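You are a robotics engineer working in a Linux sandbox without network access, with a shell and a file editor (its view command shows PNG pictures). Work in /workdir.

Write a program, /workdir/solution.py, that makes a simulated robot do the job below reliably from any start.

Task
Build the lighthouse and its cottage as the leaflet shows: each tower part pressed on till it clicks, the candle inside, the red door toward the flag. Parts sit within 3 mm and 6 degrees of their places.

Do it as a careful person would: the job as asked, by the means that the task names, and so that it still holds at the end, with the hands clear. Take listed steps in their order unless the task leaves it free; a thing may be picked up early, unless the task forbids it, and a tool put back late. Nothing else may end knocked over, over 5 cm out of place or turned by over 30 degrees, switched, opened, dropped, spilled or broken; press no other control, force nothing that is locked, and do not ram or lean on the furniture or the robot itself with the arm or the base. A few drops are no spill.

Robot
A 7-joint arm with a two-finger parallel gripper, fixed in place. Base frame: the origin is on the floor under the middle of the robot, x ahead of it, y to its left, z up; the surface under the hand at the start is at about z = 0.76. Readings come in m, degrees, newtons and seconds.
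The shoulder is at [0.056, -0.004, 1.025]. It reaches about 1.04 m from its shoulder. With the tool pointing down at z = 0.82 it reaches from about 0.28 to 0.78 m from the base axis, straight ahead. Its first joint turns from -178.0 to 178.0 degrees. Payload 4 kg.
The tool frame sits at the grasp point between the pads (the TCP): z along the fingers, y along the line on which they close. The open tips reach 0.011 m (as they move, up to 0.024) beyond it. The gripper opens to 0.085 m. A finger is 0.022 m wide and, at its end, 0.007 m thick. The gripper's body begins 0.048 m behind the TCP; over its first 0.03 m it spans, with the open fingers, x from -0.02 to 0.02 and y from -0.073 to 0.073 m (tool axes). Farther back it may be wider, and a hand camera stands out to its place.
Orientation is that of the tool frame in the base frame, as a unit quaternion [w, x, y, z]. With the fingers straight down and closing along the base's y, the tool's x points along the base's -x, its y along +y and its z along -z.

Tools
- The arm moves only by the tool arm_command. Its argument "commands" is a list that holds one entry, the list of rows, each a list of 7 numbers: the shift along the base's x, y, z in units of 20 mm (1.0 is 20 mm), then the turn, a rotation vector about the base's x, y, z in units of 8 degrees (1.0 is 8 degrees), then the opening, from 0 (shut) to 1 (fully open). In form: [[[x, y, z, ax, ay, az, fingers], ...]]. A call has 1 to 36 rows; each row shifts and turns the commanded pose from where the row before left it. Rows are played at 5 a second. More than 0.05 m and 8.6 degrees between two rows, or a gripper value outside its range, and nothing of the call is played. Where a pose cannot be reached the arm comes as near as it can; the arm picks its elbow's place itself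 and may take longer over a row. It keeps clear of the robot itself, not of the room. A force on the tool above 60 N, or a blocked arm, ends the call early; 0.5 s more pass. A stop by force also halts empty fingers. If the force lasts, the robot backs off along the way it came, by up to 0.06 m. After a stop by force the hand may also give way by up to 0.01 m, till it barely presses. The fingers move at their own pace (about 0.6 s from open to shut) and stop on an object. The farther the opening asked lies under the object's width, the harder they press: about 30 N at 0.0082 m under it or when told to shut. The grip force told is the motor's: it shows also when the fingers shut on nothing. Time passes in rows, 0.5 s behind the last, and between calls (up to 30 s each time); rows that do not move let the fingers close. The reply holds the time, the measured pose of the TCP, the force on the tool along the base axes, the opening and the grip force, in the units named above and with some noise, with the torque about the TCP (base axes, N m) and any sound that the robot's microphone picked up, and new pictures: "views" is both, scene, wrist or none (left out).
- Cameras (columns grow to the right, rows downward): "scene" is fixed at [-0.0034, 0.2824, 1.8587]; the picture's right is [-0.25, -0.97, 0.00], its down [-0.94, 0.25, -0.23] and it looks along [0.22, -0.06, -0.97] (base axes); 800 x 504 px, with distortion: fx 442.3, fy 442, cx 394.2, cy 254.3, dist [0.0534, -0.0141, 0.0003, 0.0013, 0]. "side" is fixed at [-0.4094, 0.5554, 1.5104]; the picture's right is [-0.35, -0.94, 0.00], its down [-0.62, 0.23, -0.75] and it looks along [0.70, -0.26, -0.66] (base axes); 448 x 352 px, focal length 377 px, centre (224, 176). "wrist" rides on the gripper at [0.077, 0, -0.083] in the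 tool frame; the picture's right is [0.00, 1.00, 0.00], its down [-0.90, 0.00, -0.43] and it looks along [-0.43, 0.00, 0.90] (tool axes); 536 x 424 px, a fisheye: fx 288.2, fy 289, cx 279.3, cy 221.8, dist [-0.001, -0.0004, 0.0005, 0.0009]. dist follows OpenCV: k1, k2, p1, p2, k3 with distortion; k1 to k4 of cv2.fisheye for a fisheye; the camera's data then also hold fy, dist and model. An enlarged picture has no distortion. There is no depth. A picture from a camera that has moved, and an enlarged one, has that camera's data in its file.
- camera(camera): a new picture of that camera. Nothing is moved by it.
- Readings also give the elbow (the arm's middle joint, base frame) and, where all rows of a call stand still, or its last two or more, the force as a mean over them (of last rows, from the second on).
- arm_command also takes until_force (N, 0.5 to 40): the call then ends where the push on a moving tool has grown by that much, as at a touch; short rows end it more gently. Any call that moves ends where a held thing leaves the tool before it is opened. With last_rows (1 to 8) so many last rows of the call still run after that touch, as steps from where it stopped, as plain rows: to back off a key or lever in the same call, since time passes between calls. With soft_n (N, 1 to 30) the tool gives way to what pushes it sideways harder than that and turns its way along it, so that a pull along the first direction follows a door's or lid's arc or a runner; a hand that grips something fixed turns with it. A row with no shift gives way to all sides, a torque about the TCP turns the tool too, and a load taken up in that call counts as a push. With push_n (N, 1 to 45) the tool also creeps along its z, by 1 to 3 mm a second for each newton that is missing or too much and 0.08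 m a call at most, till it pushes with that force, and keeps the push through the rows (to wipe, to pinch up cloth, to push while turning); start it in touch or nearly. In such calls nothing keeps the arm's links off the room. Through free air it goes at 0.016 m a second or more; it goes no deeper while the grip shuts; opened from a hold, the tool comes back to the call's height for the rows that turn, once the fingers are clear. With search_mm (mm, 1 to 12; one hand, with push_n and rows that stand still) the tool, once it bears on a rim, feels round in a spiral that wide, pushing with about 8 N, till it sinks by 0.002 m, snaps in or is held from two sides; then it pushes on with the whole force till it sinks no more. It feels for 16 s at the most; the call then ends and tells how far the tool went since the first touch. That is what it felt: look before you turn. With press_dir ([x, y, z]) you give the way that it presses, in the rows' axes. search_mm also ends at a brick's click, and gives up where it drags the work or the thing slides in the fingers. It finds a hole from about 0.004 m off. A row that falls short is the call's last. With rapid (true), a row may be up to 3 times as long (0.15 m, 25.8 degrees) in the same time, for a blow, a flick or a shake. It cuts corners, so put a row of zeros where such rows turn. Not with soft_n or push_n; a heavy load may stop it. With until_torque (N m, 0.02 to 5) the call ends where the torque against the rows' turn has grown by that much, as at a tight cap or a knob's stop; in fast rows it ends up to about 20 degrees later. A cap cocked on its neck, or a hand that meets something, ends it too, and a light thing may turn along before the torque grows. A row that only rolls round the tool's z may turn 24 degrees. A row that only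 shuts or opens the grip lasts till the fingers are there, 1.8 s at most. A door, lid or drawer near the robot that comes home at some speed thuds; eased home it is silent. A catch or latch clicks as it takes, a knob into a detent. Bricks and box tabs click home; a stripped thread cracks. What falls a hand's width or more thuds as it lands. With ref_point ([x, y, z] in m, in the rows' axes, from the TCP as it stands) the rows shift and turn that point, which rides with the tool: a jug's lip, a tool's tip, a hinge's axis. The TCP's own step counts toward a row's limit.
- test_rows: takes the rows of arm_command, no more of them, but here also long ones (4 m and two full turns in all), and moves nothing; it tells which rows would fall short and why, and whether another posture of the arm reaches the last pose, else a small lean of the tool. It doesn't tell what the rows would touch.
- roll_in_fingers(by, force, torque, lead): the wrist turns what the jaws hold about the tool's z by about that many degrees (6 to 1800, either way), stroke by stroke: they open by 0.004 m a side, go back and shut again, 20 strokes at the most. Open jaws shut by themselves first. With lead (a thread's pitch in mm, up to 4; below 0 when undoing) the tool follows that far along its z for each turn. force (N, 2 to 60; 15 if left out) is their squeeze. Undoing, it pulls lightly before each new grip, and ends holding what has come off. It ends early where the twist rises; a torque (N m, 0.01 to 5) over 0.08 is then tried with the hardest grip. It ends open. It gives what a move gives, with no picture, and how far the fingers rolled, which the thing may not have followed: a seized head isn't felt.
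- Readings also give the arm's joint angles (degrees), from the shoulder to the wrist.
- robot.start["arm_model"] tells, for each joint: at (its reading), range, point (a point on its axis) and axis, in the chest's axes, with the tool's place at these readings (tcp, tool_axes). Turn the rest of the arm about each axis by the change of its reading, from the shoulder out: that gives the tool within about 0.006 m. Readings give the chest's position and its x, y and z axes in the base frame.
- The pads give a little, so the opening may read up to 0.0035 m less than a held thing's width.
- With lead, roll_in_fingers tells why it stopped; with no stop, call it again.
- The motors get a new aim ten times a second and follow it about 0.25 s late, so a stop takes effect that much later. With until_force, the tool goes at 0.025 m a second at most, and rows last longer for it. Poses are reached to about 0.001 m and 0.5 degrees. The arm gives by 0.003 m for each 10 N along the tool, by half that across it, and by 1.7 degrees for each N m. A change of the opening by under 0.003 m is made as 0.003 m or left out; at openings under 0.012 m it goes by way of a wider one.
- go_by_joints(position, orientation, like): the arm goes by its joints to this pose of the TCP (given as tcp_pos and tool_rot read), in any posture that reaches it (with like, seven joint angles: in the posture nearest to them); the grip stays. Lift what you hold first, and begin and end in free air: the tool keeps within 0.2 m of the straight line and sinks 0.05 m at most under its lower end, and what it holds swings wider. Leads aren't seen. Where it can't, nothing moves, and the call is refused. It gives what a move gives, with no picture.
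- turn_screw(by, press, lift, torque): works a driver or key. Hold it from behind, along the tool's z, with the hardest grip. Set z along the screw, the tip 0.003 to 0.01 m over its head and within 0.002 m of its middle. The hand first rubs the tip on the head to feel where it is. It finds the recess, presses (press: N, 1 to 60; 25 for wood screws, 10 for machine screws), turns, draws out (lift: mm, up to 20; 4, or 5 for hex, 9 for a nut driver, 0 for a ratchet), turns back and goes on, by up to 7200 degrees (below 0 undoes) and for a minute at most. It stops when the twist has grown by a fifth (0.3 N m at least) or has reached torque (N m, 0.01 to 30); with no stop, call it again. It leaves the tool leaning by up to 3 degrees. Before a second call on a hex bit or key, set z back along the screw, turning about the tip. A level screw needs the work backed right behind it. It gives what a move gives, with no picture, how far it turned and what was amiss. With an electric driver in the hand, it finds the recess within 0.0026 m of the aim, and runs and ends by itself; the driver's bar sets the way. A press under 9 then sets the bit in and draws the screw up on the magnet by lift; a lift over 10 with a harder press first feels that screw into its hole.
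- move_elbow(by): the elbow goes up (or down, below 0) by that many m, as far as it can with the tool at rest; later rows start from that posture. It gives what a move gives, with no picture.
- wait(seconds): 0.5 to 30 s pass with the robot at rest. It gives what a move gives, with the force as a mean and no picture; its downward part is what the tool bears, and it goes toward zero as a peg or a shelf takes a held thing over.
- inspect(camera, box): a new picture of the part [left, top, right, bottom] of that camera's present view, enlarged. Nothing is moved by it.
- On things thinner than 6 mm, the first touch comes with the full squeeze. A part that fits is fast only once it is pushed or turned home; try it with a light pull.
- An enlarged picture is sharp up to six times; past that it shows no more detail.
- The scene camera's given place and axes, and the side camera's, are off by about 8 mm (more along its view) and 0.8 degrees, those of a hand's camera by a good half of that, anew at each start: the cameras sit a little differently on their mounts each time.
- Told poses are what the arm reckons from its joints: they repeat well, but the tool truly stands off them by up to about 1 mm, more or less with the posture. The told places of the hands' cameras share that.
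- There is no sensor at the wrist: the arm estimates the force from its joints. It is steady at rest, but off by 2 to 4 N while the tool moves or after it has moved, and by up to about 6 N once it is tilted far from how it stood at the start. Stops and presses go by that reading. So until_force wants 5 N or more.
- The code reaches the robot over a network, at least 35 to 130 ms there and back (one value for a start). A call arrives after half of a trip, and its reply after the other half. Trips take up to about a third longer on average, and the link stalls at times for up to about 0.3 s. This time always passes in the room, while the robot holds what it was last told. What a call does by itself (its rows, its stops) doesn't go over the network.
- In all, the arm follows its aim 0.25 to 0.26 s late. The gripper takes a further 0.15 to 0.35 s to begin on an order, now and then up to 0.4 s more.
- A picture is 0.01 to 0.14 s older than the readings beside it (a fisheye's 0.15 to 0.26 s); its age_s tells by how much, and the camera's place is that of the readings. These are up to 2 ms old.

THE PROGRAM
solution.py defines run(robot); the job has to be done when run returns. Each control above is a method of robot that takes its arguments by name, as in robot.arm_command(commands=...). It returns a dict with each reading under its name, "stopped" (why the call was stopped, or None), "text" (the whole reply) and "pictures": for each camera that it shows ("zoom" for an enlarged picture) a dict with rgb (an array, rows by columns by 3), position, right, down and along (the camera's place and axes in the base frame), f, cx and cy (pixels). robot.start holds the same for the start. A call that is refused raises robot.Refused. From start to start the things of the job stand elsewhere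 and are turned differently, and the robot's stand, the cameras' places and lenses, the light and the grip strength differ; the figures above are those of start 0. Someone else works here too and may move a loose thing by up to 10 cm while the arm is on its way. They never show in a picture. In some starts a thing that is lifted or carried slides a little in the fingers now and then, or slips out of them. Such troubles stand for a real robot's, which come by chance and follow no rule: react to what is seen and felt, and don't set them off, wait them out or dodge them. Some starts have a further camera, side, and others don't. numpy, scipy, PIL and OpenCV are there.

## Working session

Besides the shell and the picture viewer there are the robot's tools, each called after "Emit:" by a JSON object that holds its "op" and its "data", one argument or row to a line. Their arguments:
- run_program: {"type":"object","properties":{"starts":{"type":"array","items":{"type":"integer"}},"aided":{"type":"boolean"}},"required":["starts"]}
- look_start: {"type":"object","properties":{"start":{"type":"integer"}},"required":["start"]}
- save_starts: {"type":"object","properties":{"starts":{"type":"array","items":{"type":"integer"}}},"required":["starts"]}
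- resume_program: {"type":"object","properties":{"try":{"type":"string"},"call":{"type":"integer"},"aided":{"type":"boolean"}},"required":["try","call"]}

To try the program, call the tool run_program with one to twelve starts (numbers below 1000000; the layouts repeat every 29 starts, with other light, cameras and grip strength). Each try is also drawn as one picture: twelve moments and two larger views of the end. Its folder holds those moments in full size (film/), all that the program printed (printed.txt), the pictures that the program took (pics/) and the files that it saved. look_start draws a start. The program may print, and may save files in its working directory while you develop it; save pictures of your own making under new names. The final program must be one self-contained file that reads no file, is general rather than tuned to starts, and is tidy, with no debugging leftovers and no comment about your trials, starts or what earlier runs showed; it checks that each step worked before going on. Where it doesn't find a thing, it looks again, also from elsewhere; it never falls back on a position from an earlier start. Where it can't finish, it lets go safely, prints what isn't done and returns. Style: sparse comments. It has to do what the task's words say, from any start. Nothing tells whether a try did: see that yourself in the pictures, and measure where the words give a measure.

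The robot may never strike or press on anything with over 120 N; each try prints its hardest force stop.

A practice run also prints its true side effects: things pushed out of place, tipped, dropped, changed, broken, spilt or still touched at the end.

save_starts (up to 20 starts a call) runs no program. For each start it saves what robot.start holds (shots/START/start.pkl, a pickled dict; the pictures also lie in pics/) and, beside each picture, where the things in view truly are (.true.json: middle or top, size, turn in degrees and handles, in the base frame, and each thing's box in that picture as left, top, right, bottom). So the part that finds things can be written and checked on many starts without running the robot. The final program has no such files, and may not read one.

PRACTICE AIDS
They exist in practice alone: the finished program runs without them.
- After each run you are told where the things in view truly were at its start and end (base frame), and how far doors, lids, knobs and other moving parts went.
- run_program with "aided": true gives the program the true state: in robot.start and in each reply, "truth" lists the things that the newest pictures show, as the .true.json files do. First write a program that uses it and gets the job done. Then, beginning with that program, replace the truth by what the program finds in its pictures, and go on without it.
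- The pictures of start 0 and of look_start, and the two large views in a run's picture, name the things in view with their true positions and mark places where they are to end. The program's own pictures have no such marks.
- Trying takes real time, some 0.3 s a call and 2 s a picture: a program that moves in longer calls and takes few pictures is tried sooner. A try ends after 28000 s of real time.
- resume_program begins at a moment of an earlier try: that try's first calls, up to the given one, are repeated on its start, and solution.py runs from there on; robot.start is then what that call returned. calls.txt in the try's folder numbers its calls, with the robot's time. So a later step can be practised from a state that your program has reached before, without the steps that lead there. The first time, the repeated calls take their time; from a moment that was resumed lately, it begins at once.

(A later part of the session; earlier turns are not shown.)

View /workdir/pics/a.png

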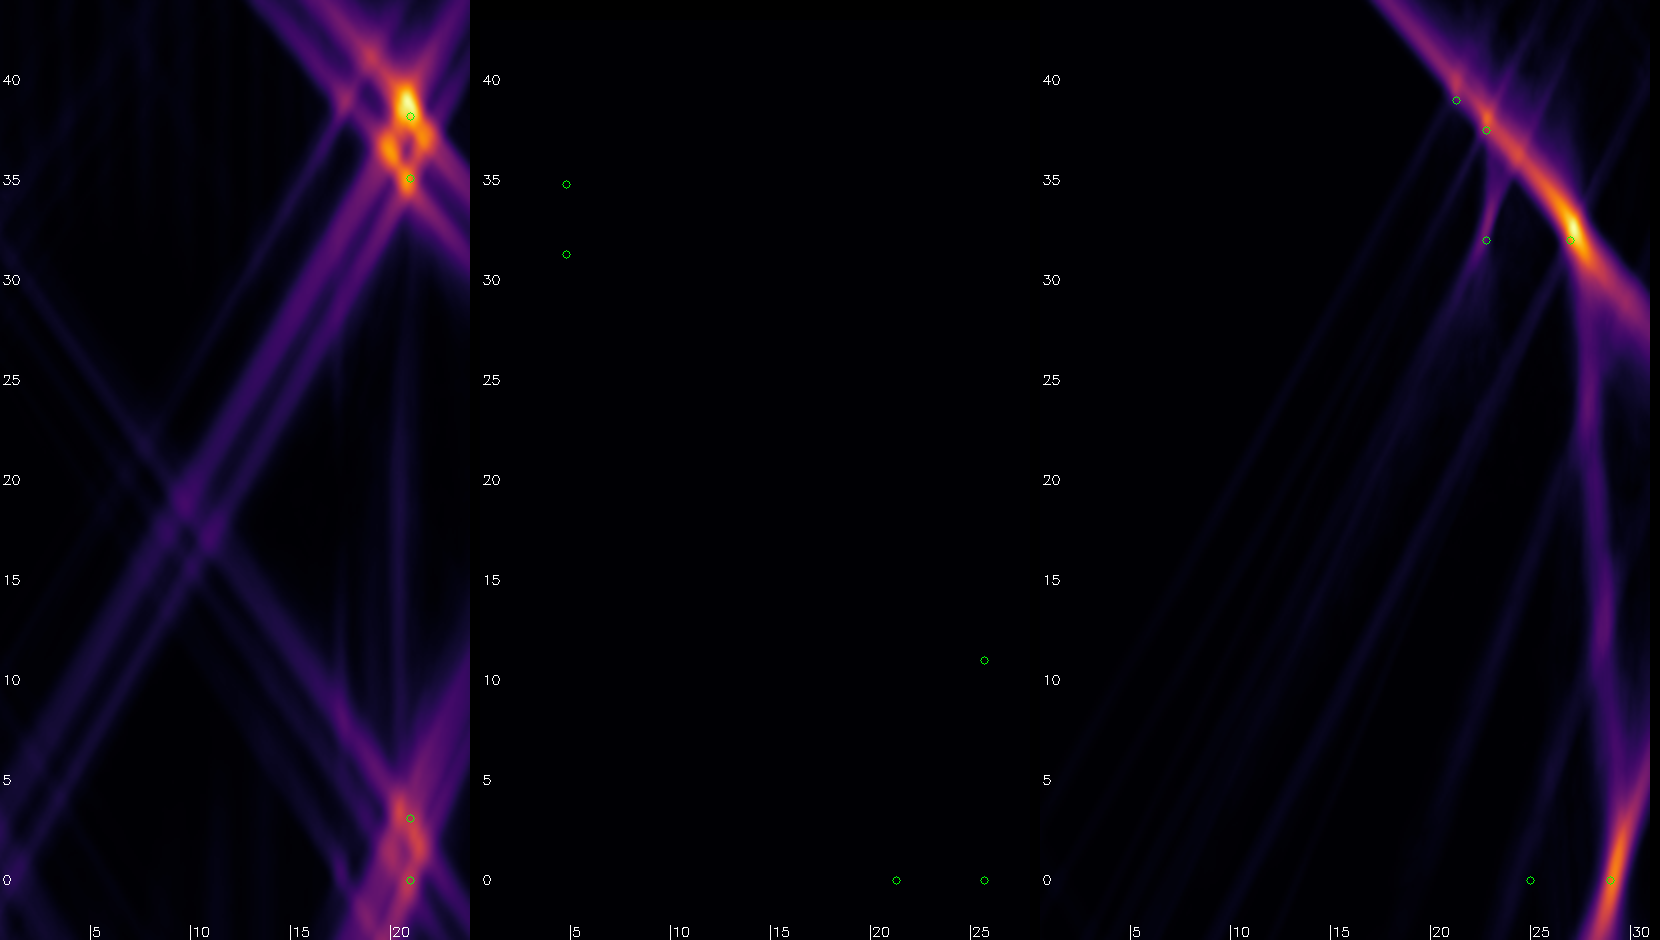

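```bash
cd /workdir && ls && wc -l src/*.py && cat mk.sh && cat src/a_geom.py src/b_parts.py
```

```text
__pycache__
dev
mk.sh
pics
runs
shots
solution.py
src
start0
tab.py
  266 src/a_geom.py
  187 src/b_parts.py
  241 src/c_vision.py
  178 src/e_arm.py
   83 src/f_world.py
  149 src/g_find.py
   69 src/h_move.py
  192 src/i_plan.py
  195 src/j_scout.py
  252 src/k_job.py
 1812 total
#!/bin/sh
cd /workdir
cat src/*.py > solution.py
[ "$1" = final ] || cat dev/spy.py >> solution.py
python3 -m py_compile solution.py && (python3 -m pyflakes solution.py 2>/dev/null; true)
"""Builds the toy lighthouse of the leaflet, guided by the hand camera."""
import functools
import itertools

import cv2
import numpy as np
from scipy.ndimage import map_coordinates
from scipy.optimize import least_squares
from scipy.spatial import ConvexHull
from scipy.spatial.transform import Rotation

MM = 0.001
X, Y, Z = np.eye(3)


# ---------------------------------------------------------------- geometry

def unit(v):
    v = np.asarray(v, float)
    return v / np.maximum(np.linalg.norm(v, axis=-1, keepdims=True), 1e-12)


def spin(vector):
    return cv2.Rodrigues(np.asarray(vector, float))[0]


def turn(axis, degrees):
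    return spin(unit(axis) * np.radians(degrees))


def rotvec(R):
    return Rotation.from_matrix(R).as_rotvec()


def angle(a, b):
    return float(np.degrees(np.arccos(np.clip(unit(a) @ unit(b), -1, 1))))


def swing(a, b):
    """The shortest turn that takes direction a to direction b."""
    axis = np.cross(a, b)
    if np.linalg.norm(axis) < 1e-9:
        axis = np.cross(a, X if abs(a[0]) < 0.9 else Y)
    return turn(axis, angle(a, b))


def heading(v):
    return float(np.degrees(np.arctan2(v[1], v[0])))


def wrap(degrees, period=360):
    return (degrees + period / 2) % period - period / 2


def level(v):
    return np.array([v[0], v[1], 0.0])


class Pose:
    def __init__(self, R=None, p=(0, 0, 0)):
        self.R = np.eye(3) if R is None else np.array(R, float)
        self.p = np.array(p, float)

    def __matmul__(self, other):
        return Pose(self.R @ other.R, self.R @ other.p + self.p)

    def __call__(self, points):
        return np.asarray(points, float) @ self.R.T + self.p

    def into(self, points):
        return (np.asarray(points, float) - self.p) @ self.R

    def inv(self):
        return Pose(self.R.T, -self.R.T @ self.p)

    def shifted(self, v):
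        return Pose(self.R, self.p + v)

    def turned(self, R, about):
        return Pose(R @ self.R, about + R @ (self.p - about))

    def toward(self, other, share):
        return Pose(spin(rotvec(other.R @ self.R.T) * share) @ self.R, self.p + (other.p - self.p) * share)

    def apart(self, other):
        return (float(np.linalg.norm(other.p - self.p)),
                float(np.degrees(np.linalg.norm(rotvec(other.R @ self.R.T)))))


class Cone:
    """A solid frustum on an axis along z."""

    def __init__(self, at, r0, z0, r1, z1):
        self.at, self.r0, self.z0, self.z1 = np.array([*at, 0.0]), r0, z0, z1
        self.slope = (r1 - r0) / (z1 - z0)

    def distance(self, points):
        x, y, z = (points - self.at).T
        side = (np.hypot(x, y) - self.r0 - self.slope * (np.clip(z, self.z0, self.z1) - self.z0))
        side = side / np.hypot(1, self.slope)
        ends = np.maximum(self.z0 - z, z - self.z1)
        return np.where((side > 0) & (ends > 0), np.hypot(side, ends), np.maximum(side, ends))

    def hides(self, points, eye, slack):
        p, d = points - self.at, eye - points
        dz = np.where(np.abs(d[:, 2]) < 1e-9, 1e-9, d[:, 2])
        trim = min(slack, (self.z1 - self.z0) / 4)
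        a, b = (self.z0 + trim - p[:, 2]) / dz, (self.z1 - trim - p[:, 2]) / dz
        first, last = np.maximum(np.minimum(a, b), 0), np.minimum(np.maximum(a, b), 1)
        r, dr = self.r0 - slack + self.slope * (p[:, 2] - self.z0), self.slope * dz
        A = d[:, 0] ** 2 + d[:, 1] ** 2 - dr ** 2
        B = p[:, 0] * d[:, 0] + p[:, 1] * d[:, 1] - r * dr
        C = p[:, 0] ** 2 + p[:, 1] ** 2 - r ** 2
        t = np.stack([first, last, np.clip(-B / np.maximum(A, 1e-12), first, last)])
        return (first < last) & ((A * t + 2 * B) * t + C < 0).any(0)

    def outline(self, eye):
        """The two lines along which the side turns away from the eye."""
        e = eye - self.at
        cosine = (self.r0 + self.slope * (e[2] - self.z0)) / max(np.hypot(e[0], e[1]), 1e-9)
        if abs(cosine) > 0.97:
            return []
        r1 = self.r0 + self.slope * (self.z1 - self.z0)
        sides = np.arctan2(e[1], e[0]) + np.array([-1, 1]) * np.arccos(cosine)
        outs = [np.array([np.cos(a), np.sin(a), 0]) for a in sides]
        return [(self.at + o * self.r0 + Z * self.z0, self.at + o * r1 + Z * self.z1) for o in outs]


class Block:
    """A convex solid with flat faces."""

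    def __init__(self, corners):
        self.corners = np.array(corners, float)
        self.hull = ConvexHull(self.corners)
        planes = np.unique(self.hull.equations.round(7), axis=0)
        self.normals, self.offsets = planes[:, :3], planes[:, 3]

    def distance(self, points):
        return (points @ self.normals.T + self.offsets).max(1)

    def hides(self, points, eye, slack):
        out = points @ self.normals.T + self.offsets + slack
        rate = (eye - points) @ self.normals.T
        t = -out / np.where(np.abs(rate) < 1e-12, 1e-12, rate)
        return np.where(rate < 0, t, 0).max(1).clip(0) < np.where(rate >= 0, t, 1).min(1).clip(None, 1)

    def creases(self):
        hull = self.hull
        for i, (face, near) in enumerate(zip(hull.simplices, hull.neighbors)):
            for k, j in enumerate(near):
                if j > i and hull.equations[i, :3] @ hull.equations[j, :3] < 0.99:
                    yield self.corners[np.delete(face, k)]


def box(xs, ys, zs):
    return np.array(list(itertools.product(xs, ys, zs)), float)


def along(a, b, step):
    n = max(1, int(np.linalg.norm(b - a) / step))
    return a + np.outer((np.arange(n) + 0.5) / n, b - a), np.tile(unit(b - a), (n, 1))


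def fill(triangle, step):
    n = int(max(np.linalg.norm(triangle - np.roll(triangle, 1, 0), axis=1)) / step) + 1
    return np.array([(i, j, n - i - j) for i in range(n + 1) for j in range(n + 1 - i)]) / n @ triangle


def thinned(points, size):
    return np.unique(np.round(points / size), axis=0, return_index=True)[1]


def circle(n):
    a = np.arange(n) * 2 * np.pi / n
    return np.stack([np.cos(a), np.sin(a), 0 * a], 1)


class Shape:
    """Solids, edges and coloured surface points of a thing. It is described in mm and kept in m."""

    def __init__(self, step=1.5, clear=False):
        self.step, self.clear = step * MM, clear
        self.solids = []
        self.points, self.tangents = np.zeros((0, 3)), np.zeros((0, 3))
        self.skin, self.colours = np.zeros((0, 3)), np.zeros(0, str)

    def _edge(self, points, tangents):
        self.points, self.tangents = np.vstack([self.points, points]), np.vstack([self.tangents, tangents])

    def cover(self, points, colour):
        self.skin = np.vstack([self.skin, points])
        self.colours = np.append(self.colours, [colour] * len(points))
        return self

    def ring(self, r, z, at=(0, 0)):
        out = circle(max(12, int(2 * np.pi * r * MM / self.step)))
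        self._edge((out * r + [*at, z]) * MM, np.cross(Z, out))
        return self

    def lathe(self, profile, colour="", at=(0, 0), rings=None):
        """A turned body; profile holds (radius, height) from below, rings the places with a sharp edge."""
        for i in range(len(profile)) if rings is None else rings:
            self.ring(*profile[i], at)
        closed = np.array([(0, profile[0][1]), *profile, (0, profile[-1][1])], float) * MM
        for a, b in zip(closed, closed[1:]):
            if b[1] > a[1]:
                self.solids.append(Cone(np.array(at) * MM, *a, *b))
            for r, z in np.linspace(a, b, int(np.linalg.norm(b - a) / (2.5 * self.step)) + 1, endpoint=False):
                out = circle(int(2 * np.pi * r / (2.5 * self.step)) + 3)
                self.cover(out * r + [at[0] * MM, at[1] * MM, z], colour)
        return self

    def block(self, corners, colour="", edges=True):
        solid = Block(np.array(corners, float) * MM)
        self.solids.append(solid)
        for a, b in solid.creases() if edges else ():
            self._edge(*along(a, b, self.step))
        points = np.vstack([solid.corners] + [fill(solid.corners[f], 2 * self.step) for f in solid.hull.simplices])
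        kept = np.union1d(np.arange(len(solid.corners)), thinned(points, 3 * self.step))
        return self.cover(points[kept], colour)

    def line(self, *corners):
        corners = np.array(corners, float) * MM
        for a, b in zip(corners, corners[1:]):
            self._edge(*along(a, b, self.step))
        return self

    def middle(self):
        return (self.skin.min(0) + self.skin.max(0)) / 2

    def radius(self):
        return float(np.linalg.norm(self.skin - self.middle, axis=1).max())

    def edges(self, eye):
        lines = [along(a, b, self.step) for s in self.solids if isinstance(s, Cone)
                 for a, b in s.outline(eye) if np.linalg.norm(b - a) > 1.713 * self.step]
        return (np.vstack([self.points] + [p for p, _ in lines]),
                np.vstack([self.tangents] + [t for _, t in lines]))

    def hides(self, points, eye, slack=0.15 * MM):
        hidden = np.zeros(len(points), bool)
        for solid in () if self.clear else self.solids:
            hidden |= solid.hides(points, eye, slack)
        return hidden

    def distance(self, points):
        return np.min([solid.distance(points) for solid in self.solids], 0)


class Group(Shape):
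    """Shapes that are fixed to each other; members holds (shape, pose)."""

    def __init__(self, members):
        super().__init__()
        self.members = members
        for shape, pose in members:
            self.skin, self.colours = np.vstack([self.skin, pose(shape.skin)]), np.append(self.colours, shape.colours)

    def edges(self, eye):
        found = [(pose, *shape.edges(pose.into(eye))) for shape, pose in self.members]
        return np.vstack([pose(p) for pose, p, _ in found]), np.vstack([t @ pose.R.T for pose, _, t in found])

    def hides(self, points, eye, slack=0.15 * MM):
        return np.any([shape.hides(pose.into(points), pose.into(eye), slack) for shape, pose in self.members], 0)


# ---------------------------------------------------------------- the things (mm)

BOARD_TOP, GRASS = 9 * MM, 30 * MM
TOWER_AT, COTTAGE_AT, FLAG_AT = (-49.5, 12.65), (47.9, 6.7), (17.8, -49.5)


def island_shape():
    shape = Shape().lathe([(34.05, 0), (34.05, 3.6), (24.7, 3.6), (24.7, 9.2), (23.2, 11)], "white", TOWER_AT)
    for side in (-15, 15):
        shape.lathe([(4, 0), (4, 7.3), (2.65, 9.5)], at=(COTTAGE_AT[0] + side, COTTAGE_AT[1]))
    return shape.ring(4.15, 0, FLAG_AT)


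def shore_shape():
    rim = circle(24)
    return Shape(6).block([*(rim * [128, 93, 0] - Z * 30), *(rim * [120, 85, 0] - Z * 8), *(rim * [106, 74, 0])],
                          edges=False)


def board_on_cloth():
    shape = Shape(8).block(box([-135, 135], [-120, 120], [-9, 0]))
    points = box(np.arange(-160, 161, 20), np.arange(-145, 146, 20.7), [0])
    out = (np.abs(points[:, :2]) - [135, 120]).max(1)
    return shape.cover(points[out < -10] * MM, "wood").cover(points[out > 10] * MM, "cloth")


def storey_shape(r, colour):
    return Shape().lathe([(r, 0), (r - 2, 32), (r - 6.2, 32), (r - 6.2, 37.5), (r - 7.7, 39)], colour).ring(r - 4, 0)


def cottage_shape():
    shape = Shape().block(box([-28, 28], [-20, 20], [0, 30]), "white")
    for x in (-1, 1):
        shape.lathe([(3.8, 30), (3.8, 35.5), (2.3, 37)], at=(15 * x, 0)).ring(4.2, 0, (15 * x, 0))
        for y in (-20.1, 20.1):
            shape.line(*[(x * u, y, z) for u, z in ((13, 11.4), (21, 11.4), (21, 21.8), (13, 21.8), (13, 11.4))])
    return shape


def roof_shape():
    shape = Shape().block([*box([-30.2, 30.2], [-22, 22], [0, 8.4]), (-30.2, 0, 25.8), (30.2, 0, 25.8)], "navy")
    return shape.ring(4.2, 0, (-15, 0)).ring(4.2, 0, (15, 0))


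def flag_shape():
    shape = Shape(1.2).lathe([(2.6, 0), (3.8, 1.3), (3.8, 16.6)], rings=[0])
    shape.lathe([(6.5, 16.6), (6.5, 46.8), (3.2, 51.2), (3.2, 89.5)], "white", rings=[0, 1])
    shape.lathe([(3.2, 89.5), (4.8, 92), (4.8, 96.2), (1.5, 99)], rings=[0, 3])
    pennant = [(3, 0, 67.2), (34.2, 0, 77.4), (3, 0, 87.5)]
    return shape.block([(x, y, z) for x, _, z in pennant for y in (-0.1, 0.1)], "yellow", edges=False).line(*pennant)


def gallery_shape():
    profile = [(21, 0), (21, 9), (29, 9), (29, 18), (16.8, 18), (16.8, 23.5), (15.3, 25)]
    return Shape().lathe(profile, "navy").ring(13, 25).ring(17, 0)


def candle_shape():
    return Shape(1).lathe([(12, 0), (12, 18)], "cream").lathe([(2, 18), (4.3, 24), (0.7, 33)], "yellow", rings=[1])


def lantern_shape():
    return Shape(clear=True).lathe([(21, 0), (21, 38.2)]).ring(21, 3.1).ring(21, 35.1)


def dome_shape():
    shape = Shape().lathe([(25.7, 0), (25.7, 11), (3.3, 28)], "red", rings=[0, 1]).ring(21.3, 0)
    return shape.lathe([(3, 28), (4.8, 31.3), (4.8, 34.8), (1, 38.3)], rings=[1, 2])


ISLAND, SHORE = island_shape(), shore_shape()
BOARD = Shape(10).block(box([-135, 135], [-120, 120], [-40, 0]))
BOARD_ON_CLOTH = board_on_cloth()
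HOLDER = Shape().block(box([-20, 20], [-20, 20], [0, 22])).ring(4.4, 22)


class Part:
    """One piece of the kit.

    seat: its pose on the island; entry: how far it slides on; period: the turn after which it looks the same.
    bands: (width, bottom, top, directions) where the pads can take it.
    rests: (tip about x, tip about y) in which it can lie, the usual one first. marks: points of its dark patches.
    """

    def __init__(self, name, shape, colour, at, height, entry, bands, rests, period=0, marks=None, clicks=False):
        self.name, self.shape, self.colour, self.bands = name, shape, colour, bands
        self.seat, self.entry = Pose(None, np.array([*at, height]) * MM), entry * MM
        self.rests = [turn(Y, about_y) @ turn(X, about_x) for about_x, about_y in rests]
        self.period, self.marks, self.clicks = period, marks, clicks
        self.round, self.stands = period <= 90, rests[0] == (0, 0)
        self.steepest = 15 if self.stands else 75
        self.pose, self.placed, self.staged, self.last_at = None, False, False, None
        self.views, self.not_at, self.failed = [], [], []

    def lose(self):
        self.last_at, self.pose = self.pose.p, None

    def look(self, R):
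        """Numbers that are the same for turns that give the same outline."""
        across = np.outer(R[:, 0], R[:, 0]).ravel() if self.stands else R[:, 0]
        return np.r_[R[:, 2], across * (not self.round)]

    def turns(self, thorough):
        """The ways in which it may lie on the table, also leaning on an edge."""
        rests = self.rests if thorough or not self.stands else self.rests[:1]
        yaws = [turn(Z, yaw) for yaw in np.linspace(0, 360, 2 * int(350 * self.shape.radius) + 2, endpoint=False)]
        turns = [yaw @ rest for rest in rests for yaw in yaws]
        if self.stands and (thorough or self.round):
            turns += [turn(axis, 20) @ yaw for axis in circle(8) for yaw in yaws]
        return [turns[i] for i in thinned(np.array([self.look(R) for R in turns]), 0.013)]


def kit():
    """The parts in the leaflet's order."""
    around, finely = range(0, 360, 15), range(0, 360, 5)
    door = box([-3, 0, 3], [-20.1], [5, 9, 13]) * MM
    parts = [
        Part("cottage", cottage_shape(), "white", COTTAGE_AT, 0, 9.5, [(40, 0, 30, (0, 180)), (56, 0, 30, (90, 270))],
             [(0, 0), (90, 0), (0, 90), (165, 0)], 360, door),
        Part("flag", flag_shape(), "white", FLAG_AT, -16.6, 16.6,
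             [(13, 17, 47, finely), (6.4, 52, 66, finely), (7.6, 1, 16, finely), (9.6, 90, 98, finely)],
             [(90, 10), (-90, 10)], 360),
        Part("roof", roof_shape(), "navy", COTTAGE_AT, 30, 7, [(60.4, 0, 20, (90, 270)), (44, 0, 8.4, (0, 180))],
             [(0, 0), (142, 0), (90, 0), (0, 90)], 180)]
    for i, name in enumerate(("large white storey", "large red storey", "small white storey", "small red storey")):
        r, colour = 29 - 2 * i, name.split()[1]
        pane = box([r - 0.9], [-2, 0, 2], [14, 16.5, 19]) * MM
        windows = np.vstack([pane @ turn(Z, yaw) for yaw in range(0, 360, 90)]) if colour == "white" else None
        parts.append(Part(name, storey_shape(r, colour), colour, TOWER_AT, 4 + 32 * i, 7, [(2 * r - 2, 6, 32, around)],
                          [(0, 0), (93.6, 0), (180, 0)], 90 if colour == "white" else 0, windows, True))
    return parts + [
        Part("gallery", gallery_shape(), "navy", TOWER_AT, 132, 7, [(58, 9, 18, around)],
             [(0, 0), (180, 0), (90, 0), (45, 0), (150, 0)], clicks=True),
        Part("candle", candle_shape(), "cream", TOWER_AT, 150, 7, [(24, 0, 18, around)], [(0, 0), (90, 0)]),
        Part("lantern", lantern_shape(), "", TOWER_AT, 150, 7, [(42, 8, 38, around)], [(0, 0), (90, 0)], clicks=True),
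        Part("dome", dome_shape(), "red", TOWER_AT, 181, 7, [(51.4, 0, 11, around)],
             [(0, 0), (133, 0), (90, 0)], clicks=True)]


# ---------------------------------------------------------------- the hand (mm, tool frame)

OPEN = 0.085
CAMERA = Pose([[0, -0.9026, -0.4305], [1, 0, 0], [0, -0.4305, 0.9026]], (0.077, 0, -0.083))


def tip_reach(gap):
    """How far the finger tips stand beyond the TCP at this opening."""
    return np.sqrt(0.0575 ** 2 - (gap / 2 - 0.0055) ** 2) - 0.033


@functools.lru_cache(maxsize=None)
def hand_shape(gap):
    half, tip = gap / 2, tip_reach(gap * MM) / MM
    shape = Shape(1.3)
    for side in ([1, 1, 1], [1, -1, 1]):
        shape.block(box([-11, 11], [half, half + 7], [tip - 38, tip]) * side, "finger", False)
        shape.block(box([-7.5, 7.5], [half + 7, half + 13.5], [tip - 45, tip - 6]) * side, "finger", False)
    shape.step = 2.5 * MM
    for side in ([1, 1, 1], [1, -1, 1]):
        knee = box([-13.5, 13.5], [half + 1.5, half + 14], [tip - 39, tip - 48])
        shape.block(np.vstack([knee, box([-19.5, 19.5], [7, 19], [-78])]) * side, "link", False)
        elbow = box([-11, 11], [half + 12, half + 32], [tip - 46, tip - 58])
        shape.block(np.vstack([elbow, box([-11, 11], [35, 59 + gap / 9], [-82 - gap / 9])]) * side, "link", False)
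    return shape.block([*box([-16, 16], [-18, 18], [-48]), *box([-31, 31], [-37, 37], [-82])], "link", False)


def hand(gap):
    return hand_shape(round(gap / MM))


def wrist_points():
    shape = Shape(4).lathe([(38, -350), (38, -82)])
    shape.block([*box([54, 84], [-13, 13], [-117, -83]), *box([30, 40], [-6, 6], [-120])])
    return shape.block(box([30, 67], [-42, 42], [-162, -128])).block(box([-51, -30], [-15, 15], [-119, -79])).skin


WRIST = wrist_points()


@functools.lru_cache(maxsize=None)
def hand_cloud(gap):
    """Points on the hand at an opening in mm, and the berth that each should keep."""
    shape = hand_shape(gap)
    berth = np.r_[np.where(shape.colours == "finger", 0, 2 * MM), np.full(len(WRIST), 6 * MM)]
    return np.vstack([shape.skin, WRIST]), berth
```

```bash
cd /workdir && cat src/c_vision.py src/e_arm.py
```

```text
# ---------------------------------------------------------------- seeing

# log(red / green), log(blue / green) and how far a shade may stray from them
HUES = {"grass": (-0.27, -0.72, 0.2), "cloth": (-1.1, 0.67, 0.55), "wood": (0.21, -0.45, 0.2),
        "white": (0.03, -0.08, 0.15), "cream": (0.1, -0.3, 0.18), "red": (1.3, -0.15, 0.65),
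        "navy": (-0.1, 0.45, 0.3), "yellow": (0.27, -1.3, 0.55)}
BINS = 8


class View:
    """An undistorted picture with the place of its camera and, for the hand camera, of the tool."""

    def __init__(self, picture, tool=None, gap=None, mount=None):
        self.rgb = picture["rgb"]
        self.size = np.array(self.rgb.shape[1::-1])
        self.f, self.centre = picture["f"], np.array([picture["cx"], picture["cy"]])
        self.told = Pose(np.stack([picture[k] for k in ("right", "down", "along")], 1), picture["position"])
        self.pose, self.tool, self.gap = self.told, tool, gap
        if mount is not None:
            self.correct(mount)
        lab = cv2.GaussianBlur(cv2.cvtColor(self.rgb.astype(np.float32) / 255, cv2.COLOR_RGB2Lab), (0, 0), 0.9)
        self.gx, self.gy = cv2.Sobel(lab, -1, 1, 0, scale=1 / 8), cv2.Sobel(lab, -1, 0, 1, scale=1 / 8)
        self.noise = float(np.median(np.sqrt((self.gx ** 2 + self.gy ** 2).sum(2))))

    def tints(self):
        """How well each pixel suits each colour, in the order of HUES."""
        r, g, b = np.log(cv2.GaussianBlur(self.rgb.astype(np.float32), (0, 0), 1) + 8).transpose(2, 0, 1)
        return np.stack([np.exp(-(((r - g - u) ** 2 + (b - g - v) ** 2) / spread ** 2) ** 2)
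                         for u, v, spread in HUES.values()])

    def strokes(self):
        """The strength of edges at each pixel, by their direction."""
        xx, xy, yy = ((a * b).sum(2) for a, b in ((self.gx, self.gx), (self.gx, self.gy), (self.gy, self.gy)))
        turns = np.arange(BINS, dtype=np.float32) * np.pi / BINS
        across = np.sqrt(np.abs([xx * c * c + 2 * xy * c * s + yy * s * s for c, s in zip(np.cos(turns), np.sin(turns))]))
        return self.strength(across, np.roll(across, BINS // 2, 0))

    def layers(self, reach):
        """Strokes spread over reach pixels, then the tints; the picture's rim stands for what is unseen."""
        disc = cv2.getStructuringElement(cv2.MORPH_ELLIPSE, (2 * int(0.6 * reach + 0.5) + 1,) * 2)
        spread = np.stack([cv2.GaussianBlur(cv2.dilate(s, disc), (0, 0), 0.5 * reach) for s in self.strokes])
        layers = np.concatenate([spread - 0.5 * spread.mean(0), self.tints])
        layers[:, [0, -1]] = layers[:, :, [0, -1]] = 0.2
        return layers

    def pixels(self, points):
        """Rows and columns, kept inside the picture."""
        uv = np.clip(self.project(points) + 0.5, 0, self.size - 1).astype(int)
        return uv[..., 1], uv[..., 0]

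    def tint(self, colour, points):
        return self.tints[list(HUES).index(colour)][self.pixels(points)] * self.holds(self.project(points))

    def correct(self, mount):
        self.pose = self.tool @ mount @ self.tool.inv() @ self.told

    def project(self, points):
        q = self.pose.into(points)
        return q[..., :2] / np.maximum(q[..., 2:], 1e-3) * self.f + self.centre

    def holds(self, uv, margin=3):
        return ((uv > margin) & (uv < self.size - 1 - margin)).all(-1)

    def on_level(self, uv, z):
        xy = (np.asarray(uv, float) - self.centre) / self.f
        rays = np.concatenate([xy, np.ones_like(xy[..., :1])], -1) @ self.pose.R.T
        return self.pose.p + rays * (z - self.pose.p[2]) / np.minimum(rays[..., 2:], -1e-3)

    def scale(self, point):
        """Pixels to a metre at that point."""
        return self.f / np.linalg.norm(point - self.pose.p)

    def covered(self, points, others=()):
        hidden = ~self.holds(self.project(points))
        bodies = list(others) + ([(hand(self.gap), self.tool)] if self.tool else [])
        for shape, pose in bodies:
            hidden |= shape.hides(pose.into(points), pose.into(self.pose.p), -0.3 * MM)
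        return hidden

    def contrast(self, uv, normals):
        """How steeply the colour changes across and along each line."""
        where = uv.astype(np.float32)
        gx, gy = (cv2.remap(g, where, None, cv2.INTER_LINEAR) for g in (self.gx, self.gy))
        nx, ny = normals[..., :1], normals[..., 1:]
        return np.linalg.norm(gx * nx + gy * ny, axis=-1), np.linalg.norm(gy * nx - gx * ny, axis=-1)

    def strength(self, across, lengthwise):
        net = np.maximum(across - 2 * lengthwise - 1.5 * self.noise, 0)
        return net / (net + 2)

    def edges_near(self, uv, normals, reach):
        steps = np.arange(-reach - 1, reach + 2)
        across, lengthwise = self.contrast(uv[:, None] + steps[:, None] * normals[:, None], normals[:, None])
        before, here, after = across[:, :-2], across[:, 1:-1], across[:, 2:]
        fine = 0.5 * (before - after) / np.minimum(before - 2 * here + after, -1e-6)
        peak = (here > before) & (here >= after)
        return steps[1:-1] + fine.clip(-0.5, 0.5), self.strength(here, lengthwise[:, 1:-1]) * peak


@functools.lru_cache(maxsize=None)
def some(count, most):
    return np.random.default_rng(0).permutation(count)[:most]


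def facing_edges(shape, pose, view, most=None):
    """The edge points on the camera's side of a shape, with their normals in the picture."""
    eye = pose.into(view.pose.p)
    points, tangents = shape.edges(eye)
    if most:
        points, tangents = (a[some(len(a), most)] for a in (points, tangents))
    seen = ~shape.hides(points, eye)
    points, tangents = pose(points[seen]), tangents[seen] @ pose.R.T
    return points, unit(view.project(points + 1e-4 * tangents) - view.project(points))[:, ::-1] * [1, -1]


def facing_skin(shape, pose, view, most):
    """The coloured points on the camera's side of a shape, with their places in HUES."""
    painted = np.flatnonzero(shape.colours != "")
    painted = painted[some(len(painted), most)]
    painted = painted[~shape.hides(shape.skin[painted], pose.into(view.pose.p))]
    return pose(shape.skin[painted]), np.array([list(HUES).index(c) for c in shape.colours[painted]], int)


def in_sight(shape, pose, view, others=()):
    """The share of a shape's near side that the view shows."""
    points = facing_edges(shape, pose, view, 200)[0]
    return float(np.mean(~view.covered(points, others))) if len(points) else 0.0


def trace(shape, pose, view, others=()):
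    """The edge points of a shape that the view should show, with their pixels and normals."""
    points, normals = facing_edges(shape, pose, view)
    seen = ~view.covered(points, others)
    return points[seen], view.project(points[seen]), normals[seen]


class Match:
    """The picture's edges near those of a placed shape, and how they shift as the shape moves."""

    def __init__(self, shape, pose, view, blur, others=()):
        self.view = view
        self.points, uv, normals = trace(shape, pose, view, others)
        self.blur = max(0.8, blur * view.scale(pose.p))
        self.offsets = self.strengths = np.zeros((0, 1))
        if len(uv):
            self.offsets, self.strengths = view.edges_near(uv, normals, int(3 * self.blur) + 1)
        q = view.pose.into(self.points)
        self.pull = np.c_[normals, -(normals * q[:, :2]).sum(1) / q[:, 2]] * view.f / q[:, 2:] @ view.pose.R.T

    def jacobian(self, about):
        return np.c_[np.cross(self.points - about, self.pull), self.pull]

    def pair(self, moved=0.0):
        """For each point the offset of its likely edge, and the trust in it."""
        near = self.strengths * np.exp(-0.5 * ((self.offsets - np.reshape(moved, (-1, 1))) / self.blur) ** 2)
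        total = near.sum(1)
        return (near * self.offsets).sum(1) / (total + 1e-9), total / (total + 0.1)


def solve(matches, jacobians, stiffness, offset):
    """The step that lays the shapes' edges on the pictures' edges, held back by a prior."""
    step = np.zeros(len(offset))
    for _ in range(4):
        H, b = np.diag(stiffness), -stiffness * offset
        for match, J in zip(matches, jacobians):
            aim, trust = match.pair(J @ step)
            weighted = J.T * trust * 0.2 / match.blur ** 2
            H, b = H + weighted @ J, b + weighted @ aim
        step = np.linalg.solve(H, b)
    return step


def stiffness_of(tilt, yaw, shift, rise):
    return 1 / np.array([*np.radians([tilt, tilt, yaw]), shift * MM, shift * MM, rise * MM]) ** 2


FREE = stiffness_of(15, 15, 10, 10)
FLAT = stiffness_of(0.01, 10, 10, 1)


def fit(shape, pose, views, blurs, stiffness=FREE, others=()):
    """Refines a pose from coarse to fine; blurs are in mm."""
    start = pose
    for blur in blurs:
        about = pose(shape.middle)
        matches = [Match(shape, pose, view, blur * MM, others) for view in views]
        offset = np.r_[rotvec(pose.R @ start.R.T), about - start(shape.middle)]
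        step = solve(matches, [m.jacobian(about) for m in matches], stiffness, offset)
        pose = pose.turned(spin(step[:3]), about).shifted(step[3:])
    return pose


def edge_score(shape, pose, views, others=(), blur=0.2):
    trust = np.concatenate([Match(shape, pose, view, blur * MM, others).pair()[1] for view in views])
    return float(trust.sum() / (len(trust) + 5))


def colour_score(shape, pose, views, others=()):
    suits = []
    for view in views:
        points, hues = facing_skin(shape, pose, view, 400)
        suits += list(view.tints[(hues, *view.pixels(points))][~view.covered(points, others)])
    return float(np.mean(suits)) if suits else 1.0


def standing(shape, R):
    """The pose with that turn whose lowest point is at height 0 and whose axis has its middle over the origin."""
    return Pose(R, -level(R[:, 2] * shape.middle[2]) - Z * (shape.skin @ R[2]).min())


def search(shape, turns, places, views, reach, tile=0.07):
    """Tries a shape standing in every turn at every place.
    Gives (score, pose), best first: one for each turn and tile of the table."""
    if not len(places):
        return []
    layers = [view.layers(reach * view.scale(places.mean(0))) for view in views]
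    stands = [standing(shape, R) for R in turns]
    tiles = np.unique(np.round((places - places.mean(0))[:, :2] / tile), axis=0, return_inverse=True)[1].ravel()
    found = []
    for group in (places[tiles == i] for i in range(tiles.max() + 1)):
        centre = group.mean(0)
        for stand in stands if len(group) > 4 else ():
            pose, scores = stand.shifted(centre), 0
            for view, layer in zip(views, layers):
                points, normals = facing_edges(shape, pose, view, 130)
                bins = np.round(np.arctan2(normals[:, 1], normals[:, 0]) * BINS / np.pi).astype(int) % BINS
                skin, hues = facing_skin(shape, pose, view, 60)
                weights = np.r_[np.full(len(bins), 1 / (len(bins) + 3)), np.full(len(hues), 0.5 / (len(hues) + 1))]
                rows, columns = view.pixels(np.vstack([points, skin]) + (group - centre)[:, None])
                scores = scores + layer[np.r_[bins, BINS + hues], rows, columns] @ weights
            found.append((scores.max() / len(views), stand.shifted(group[scores.argmax()])))
    return sorted(found, key=lambda f: -f[0])


def grid(centre, half, step):
    steps = np.arange(-int(half / step), int(half / step) + 1) * step
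    return centre + np.stack(np.meshgrid(steps, steps, [0.0], indexing="ij"), -1).reshape(-1, 3)


# ---------------------------------------------------------------- the arm

SPAN = 0.732


class Trouble(Exception):
    """A step did not go as planned."""


class Kinematics:
    def __init__(self, start):
        model = start["arm_model"]
        chest = Pose(np.array(start["chest axes"]).T, start["chest position"])
        self.zero, self.limits = np.radians(model["at"]), np.radians(model["range"])
        self.points, self.axes = chest(model["point"]), unit(np.array(model["axis"]) @ chest.R.T)
        self.tool = told_pose(start)

    def forward(self, q):
        R, p = np.eye(3), np.zeros(3)
        points, axes = np.zeros((7, 3)), np.zeros((7, 3))
        for i in range(7):
            points[i], axes[i] = R @ self.points[i] + p, R @ self.axes[i]
            R = R @ spin(self.axes[i] * (q[i] - self.zero[i]))
            p = points[i] - R @ self.points[i]
        tool = Pose(R, p) @ self.tool
        return tool, np.vstack([np.cross(axes, tool.p - points).T, 0.2 * axes.T])

    def descend(self, pose, q):
        low, high = self.limits.T + np.radians([[5, 5, 5, 8, 5, 4, 8], [-5, -5, -5, -5, -5, -4, -8]])
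        for i in range(40):
            tool, J = self.forward(q)
            error = np.r_[pose.p - tool.p, 0.2 * cv2.Rodrigues(pose.R @ tool.R.T)[0][:, 0]]
            if np.linalg.norm(error) < 0.7 * MM:
                return q
            inverse = J.T @ np.linalg.inv(J @ J.T + 2e-4 * np.eye(6))
            upright = -0.3 * q * [0, 0, 1, 0, 0, 0, 0] * (i < 6)
            step = inverse @ error + upright - inverse @ (J @ upright)
            q = np.clip(q + step / max(1, np.abs(step).max() / 0.6), low, high)
        return None

    def wrist(self, tcp, direction):
        """Where the wrist is, seen from the shoulder."""
        return tcp - direction * np.linalg.norm(self.tool.p - self.points[5]) - self.points[1]

    def pulled_in(self, pose):
        wrist = self.wrist(pose.p, pose.R[:, 2])
        over = np.hypot(*wrist[:2]) - np.sqrt(max(SPAN ** 2 - wrist[2] ** 2, 0.01))
        return pose.shifted(-max(over, 0) * unit(level(wrist)))

    def solve(self, pose):
        """Joint angles (degrees) with the elbow up that reach a pose, or None."""
        wrist = self.wrist(pose.p, pose.R[:, 2])
        if not 0.25 < np.linalg.norm(wrist) < SPAN:
            return None
        found = []
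        for roll, bend in ((0, 60), (0, -50), (90, 50), (-90, 50)):
            q = np.radians([heading(wrist), 45, 0, 75, roll, bend, 0])
            for last in (0, 120, -120):
                trial = np.r_[q[:6], np.radians(last)]
                if self.forward(trial)[0].R[:, 0] @ pose.R[:, 0] > self.forward(q)[0].R[:, 0] @ pose.R[:, 0]:
                    q = trial
            q = self.descend(pose, q)
            if q is not None:
                found.append(np.degrees(q))
                if abs(found[-1][4]) < 60:
                    break
        return min(found, key=strain, default=None)


def strain(q):
    """How awkward a posture is: 0 is easy, 1 is near a joint's end."""
    over = np.maximum([abs(q[2]) - 30, 35 - q[3], q[3] - 125, abs(q[4]) - 70, abs(q[5]) - 100, abs(q[6]) - 110], 0)
    return float(np.sum((over / [60, 25, 15, 90, 15, 55]) ** 2))


def told_pose(reply):
    w, x, y, z = reply["tool_rot"]
    return Pose(Rotation.from_quat([x, y, z, w]).as_matrix(), reply["tcp_pos"])


class Arm:
    """Moves the tool. Poses are those that the hand camera implies; drift is their offset from the told ones."""

    def __init__(self, robot):
        self.robot, self.model, self.lens = robot, Kinematics(robot.start), robot.start["pictures"]["wrist"]
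        self.frame = np.array(self.lens["rgb"].shape[1::-1])
        self.mount, self.drift, self.snaps = Pose(), np.zeros(3), 0
        self.note(robot.start)
        self.aim, self.opening = self.told, min(self.gap, OPEN)

    def note(self, reply):
        self.told, self.gap = told_pose(reply), reply["finger_gap"]
        self.force, self.joints = np.array(reply["contact_force"]), np.array(reply["joint angles"])
        self.elbow, self.stopped = reply["elbow"], reply["stopped"]
        self.snaps += any(word in str(reply.get("heard", "")) for word in ("snap", "click"))

    @property
    def pose(self):
        return self.told.shifted(-self.drift)

    def rows(self, poses, pace, turn_pace):
        rows, last = [], self.aim
        for pose in poses:
            pose = pose.shifted(self.drift)
            shift, twist = pose.p - last.p, np.degrees(rotvec(pose.R @ last.R.T))
            n = int(max(np.linalg.norm(shift) / pace, np.linalg.norm(twist) / turn_pace)) + 1
            rows += [[*map(float, shift / n / 0.02), *map(float, twist / n / 8), float(self.opening / OPEN)]] * n
            last = pose
        return rows

    def can_follow(self, poses):
        return "every row" in self.robot.test_rows(commands=[self.rows(poses, 1, 170)])["text"]

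    def follow(self, poses, pace=0.02, pressing=False, **options):
        """Goes through the poses on straight lines; tells whether nothing stopped it."""
        rows = self.rows(poses, pace, 7.5)
        rows.append([0] * 6 + rows[0][6:])
        for i in range(0, len(rows), 36):
            self.note(self.robot.arm_command(commands=[rows[i:i + 36]], **options))
            if self.stopped:
                self.aim = self.told
                return False
        self.aim = poses[-1].shifted(self.drift)
        distance, degrees = self.aim.apart(self.told)
        if not pressing and (distance > 2.5 * MM or degrees > 1.2) and np.linalg.norm(self.force) < 7:
            self.aim = self.told
        return True

    def settle(self, pose, within=0.4 * MM):
        """Works off what the joints' friction leaves of a move."""
        for _ in range(4):
            error = pose.p - self.pose.p
            twist = rotvec(pose.R @ self.pose.R.T)
            if np.linalg.norm(error * [1, 1, 0.5]) < within and np.linalg.norm(twist) < np.radians(0.5):
                break
            if not self.follow([Pose(spin(0.8 * twist) @ self.aim.R, self.aim.p - self.drift + 0.8 * error)]):
                break

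    def grip(self, opening):
        self.opening = float(np.clip(opening, 0, OPEN))
        self.note(self.robot.arm_command(commands=[[[0] * 6 + [self.opening / OPEN]] * 3]))

    def raise_elbow(self):
        try:
            self.note(self.robot.move_elbow(by=0.25))
        except self.robot.Refused:
            return
        self.aim = self.told

    def swing_to(self, pose, joints):
        x, y, z, w = Rotation.from_matrix(pose.R).as_quat()
        try:
            self.note(self.robot.go_by_joints(position=(pose.p + self.drift).tolist(), like=joints.tolist(),
                                              orientation=[float(v) for v in (w, x, y, z)]))
        except self.robot.Refused:
            return False
        self.aim = self.told
        return not self.stopped

    def picture(self, corners):
        view = View(self.robot.inspect(camera="wrist", box=[int(c) for c in corners])["pictures"]["zoom"])
        view.tool, view.gap = Pose(self.told.R, view.told.p - self.told.R @ CAMERA.p), self.gap
        view.correct(self.mount)
        self.drift = self.told.p - view.tool.p
        return view

    def look(self, point, half):
        """An enlarged picture from the hand camera that spans so far round a point."""
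        v = (self.pose @ self.mount @ CAMERA).into(point)
        centre = unit(v[:2]) * np.radians(angle(v, Z)) * self.lens["f"] + [self.lens["cx"], self.lens["cy"]]
        reach = min(np.arctan(half / np.linalg.norm(v)) * self.lens["f"], 170)
        centre = np.clip(centre, 60, self.frame - 60)
        return self.picture(np.r_[np.maximum(centre - reach, 0), np.minimum(centre + reach, self.frame)])

    def look_wide(self):
        return self.picture(np.tile(self.frame, 2) * [0.04, 0, 0.96, 0.71])
```

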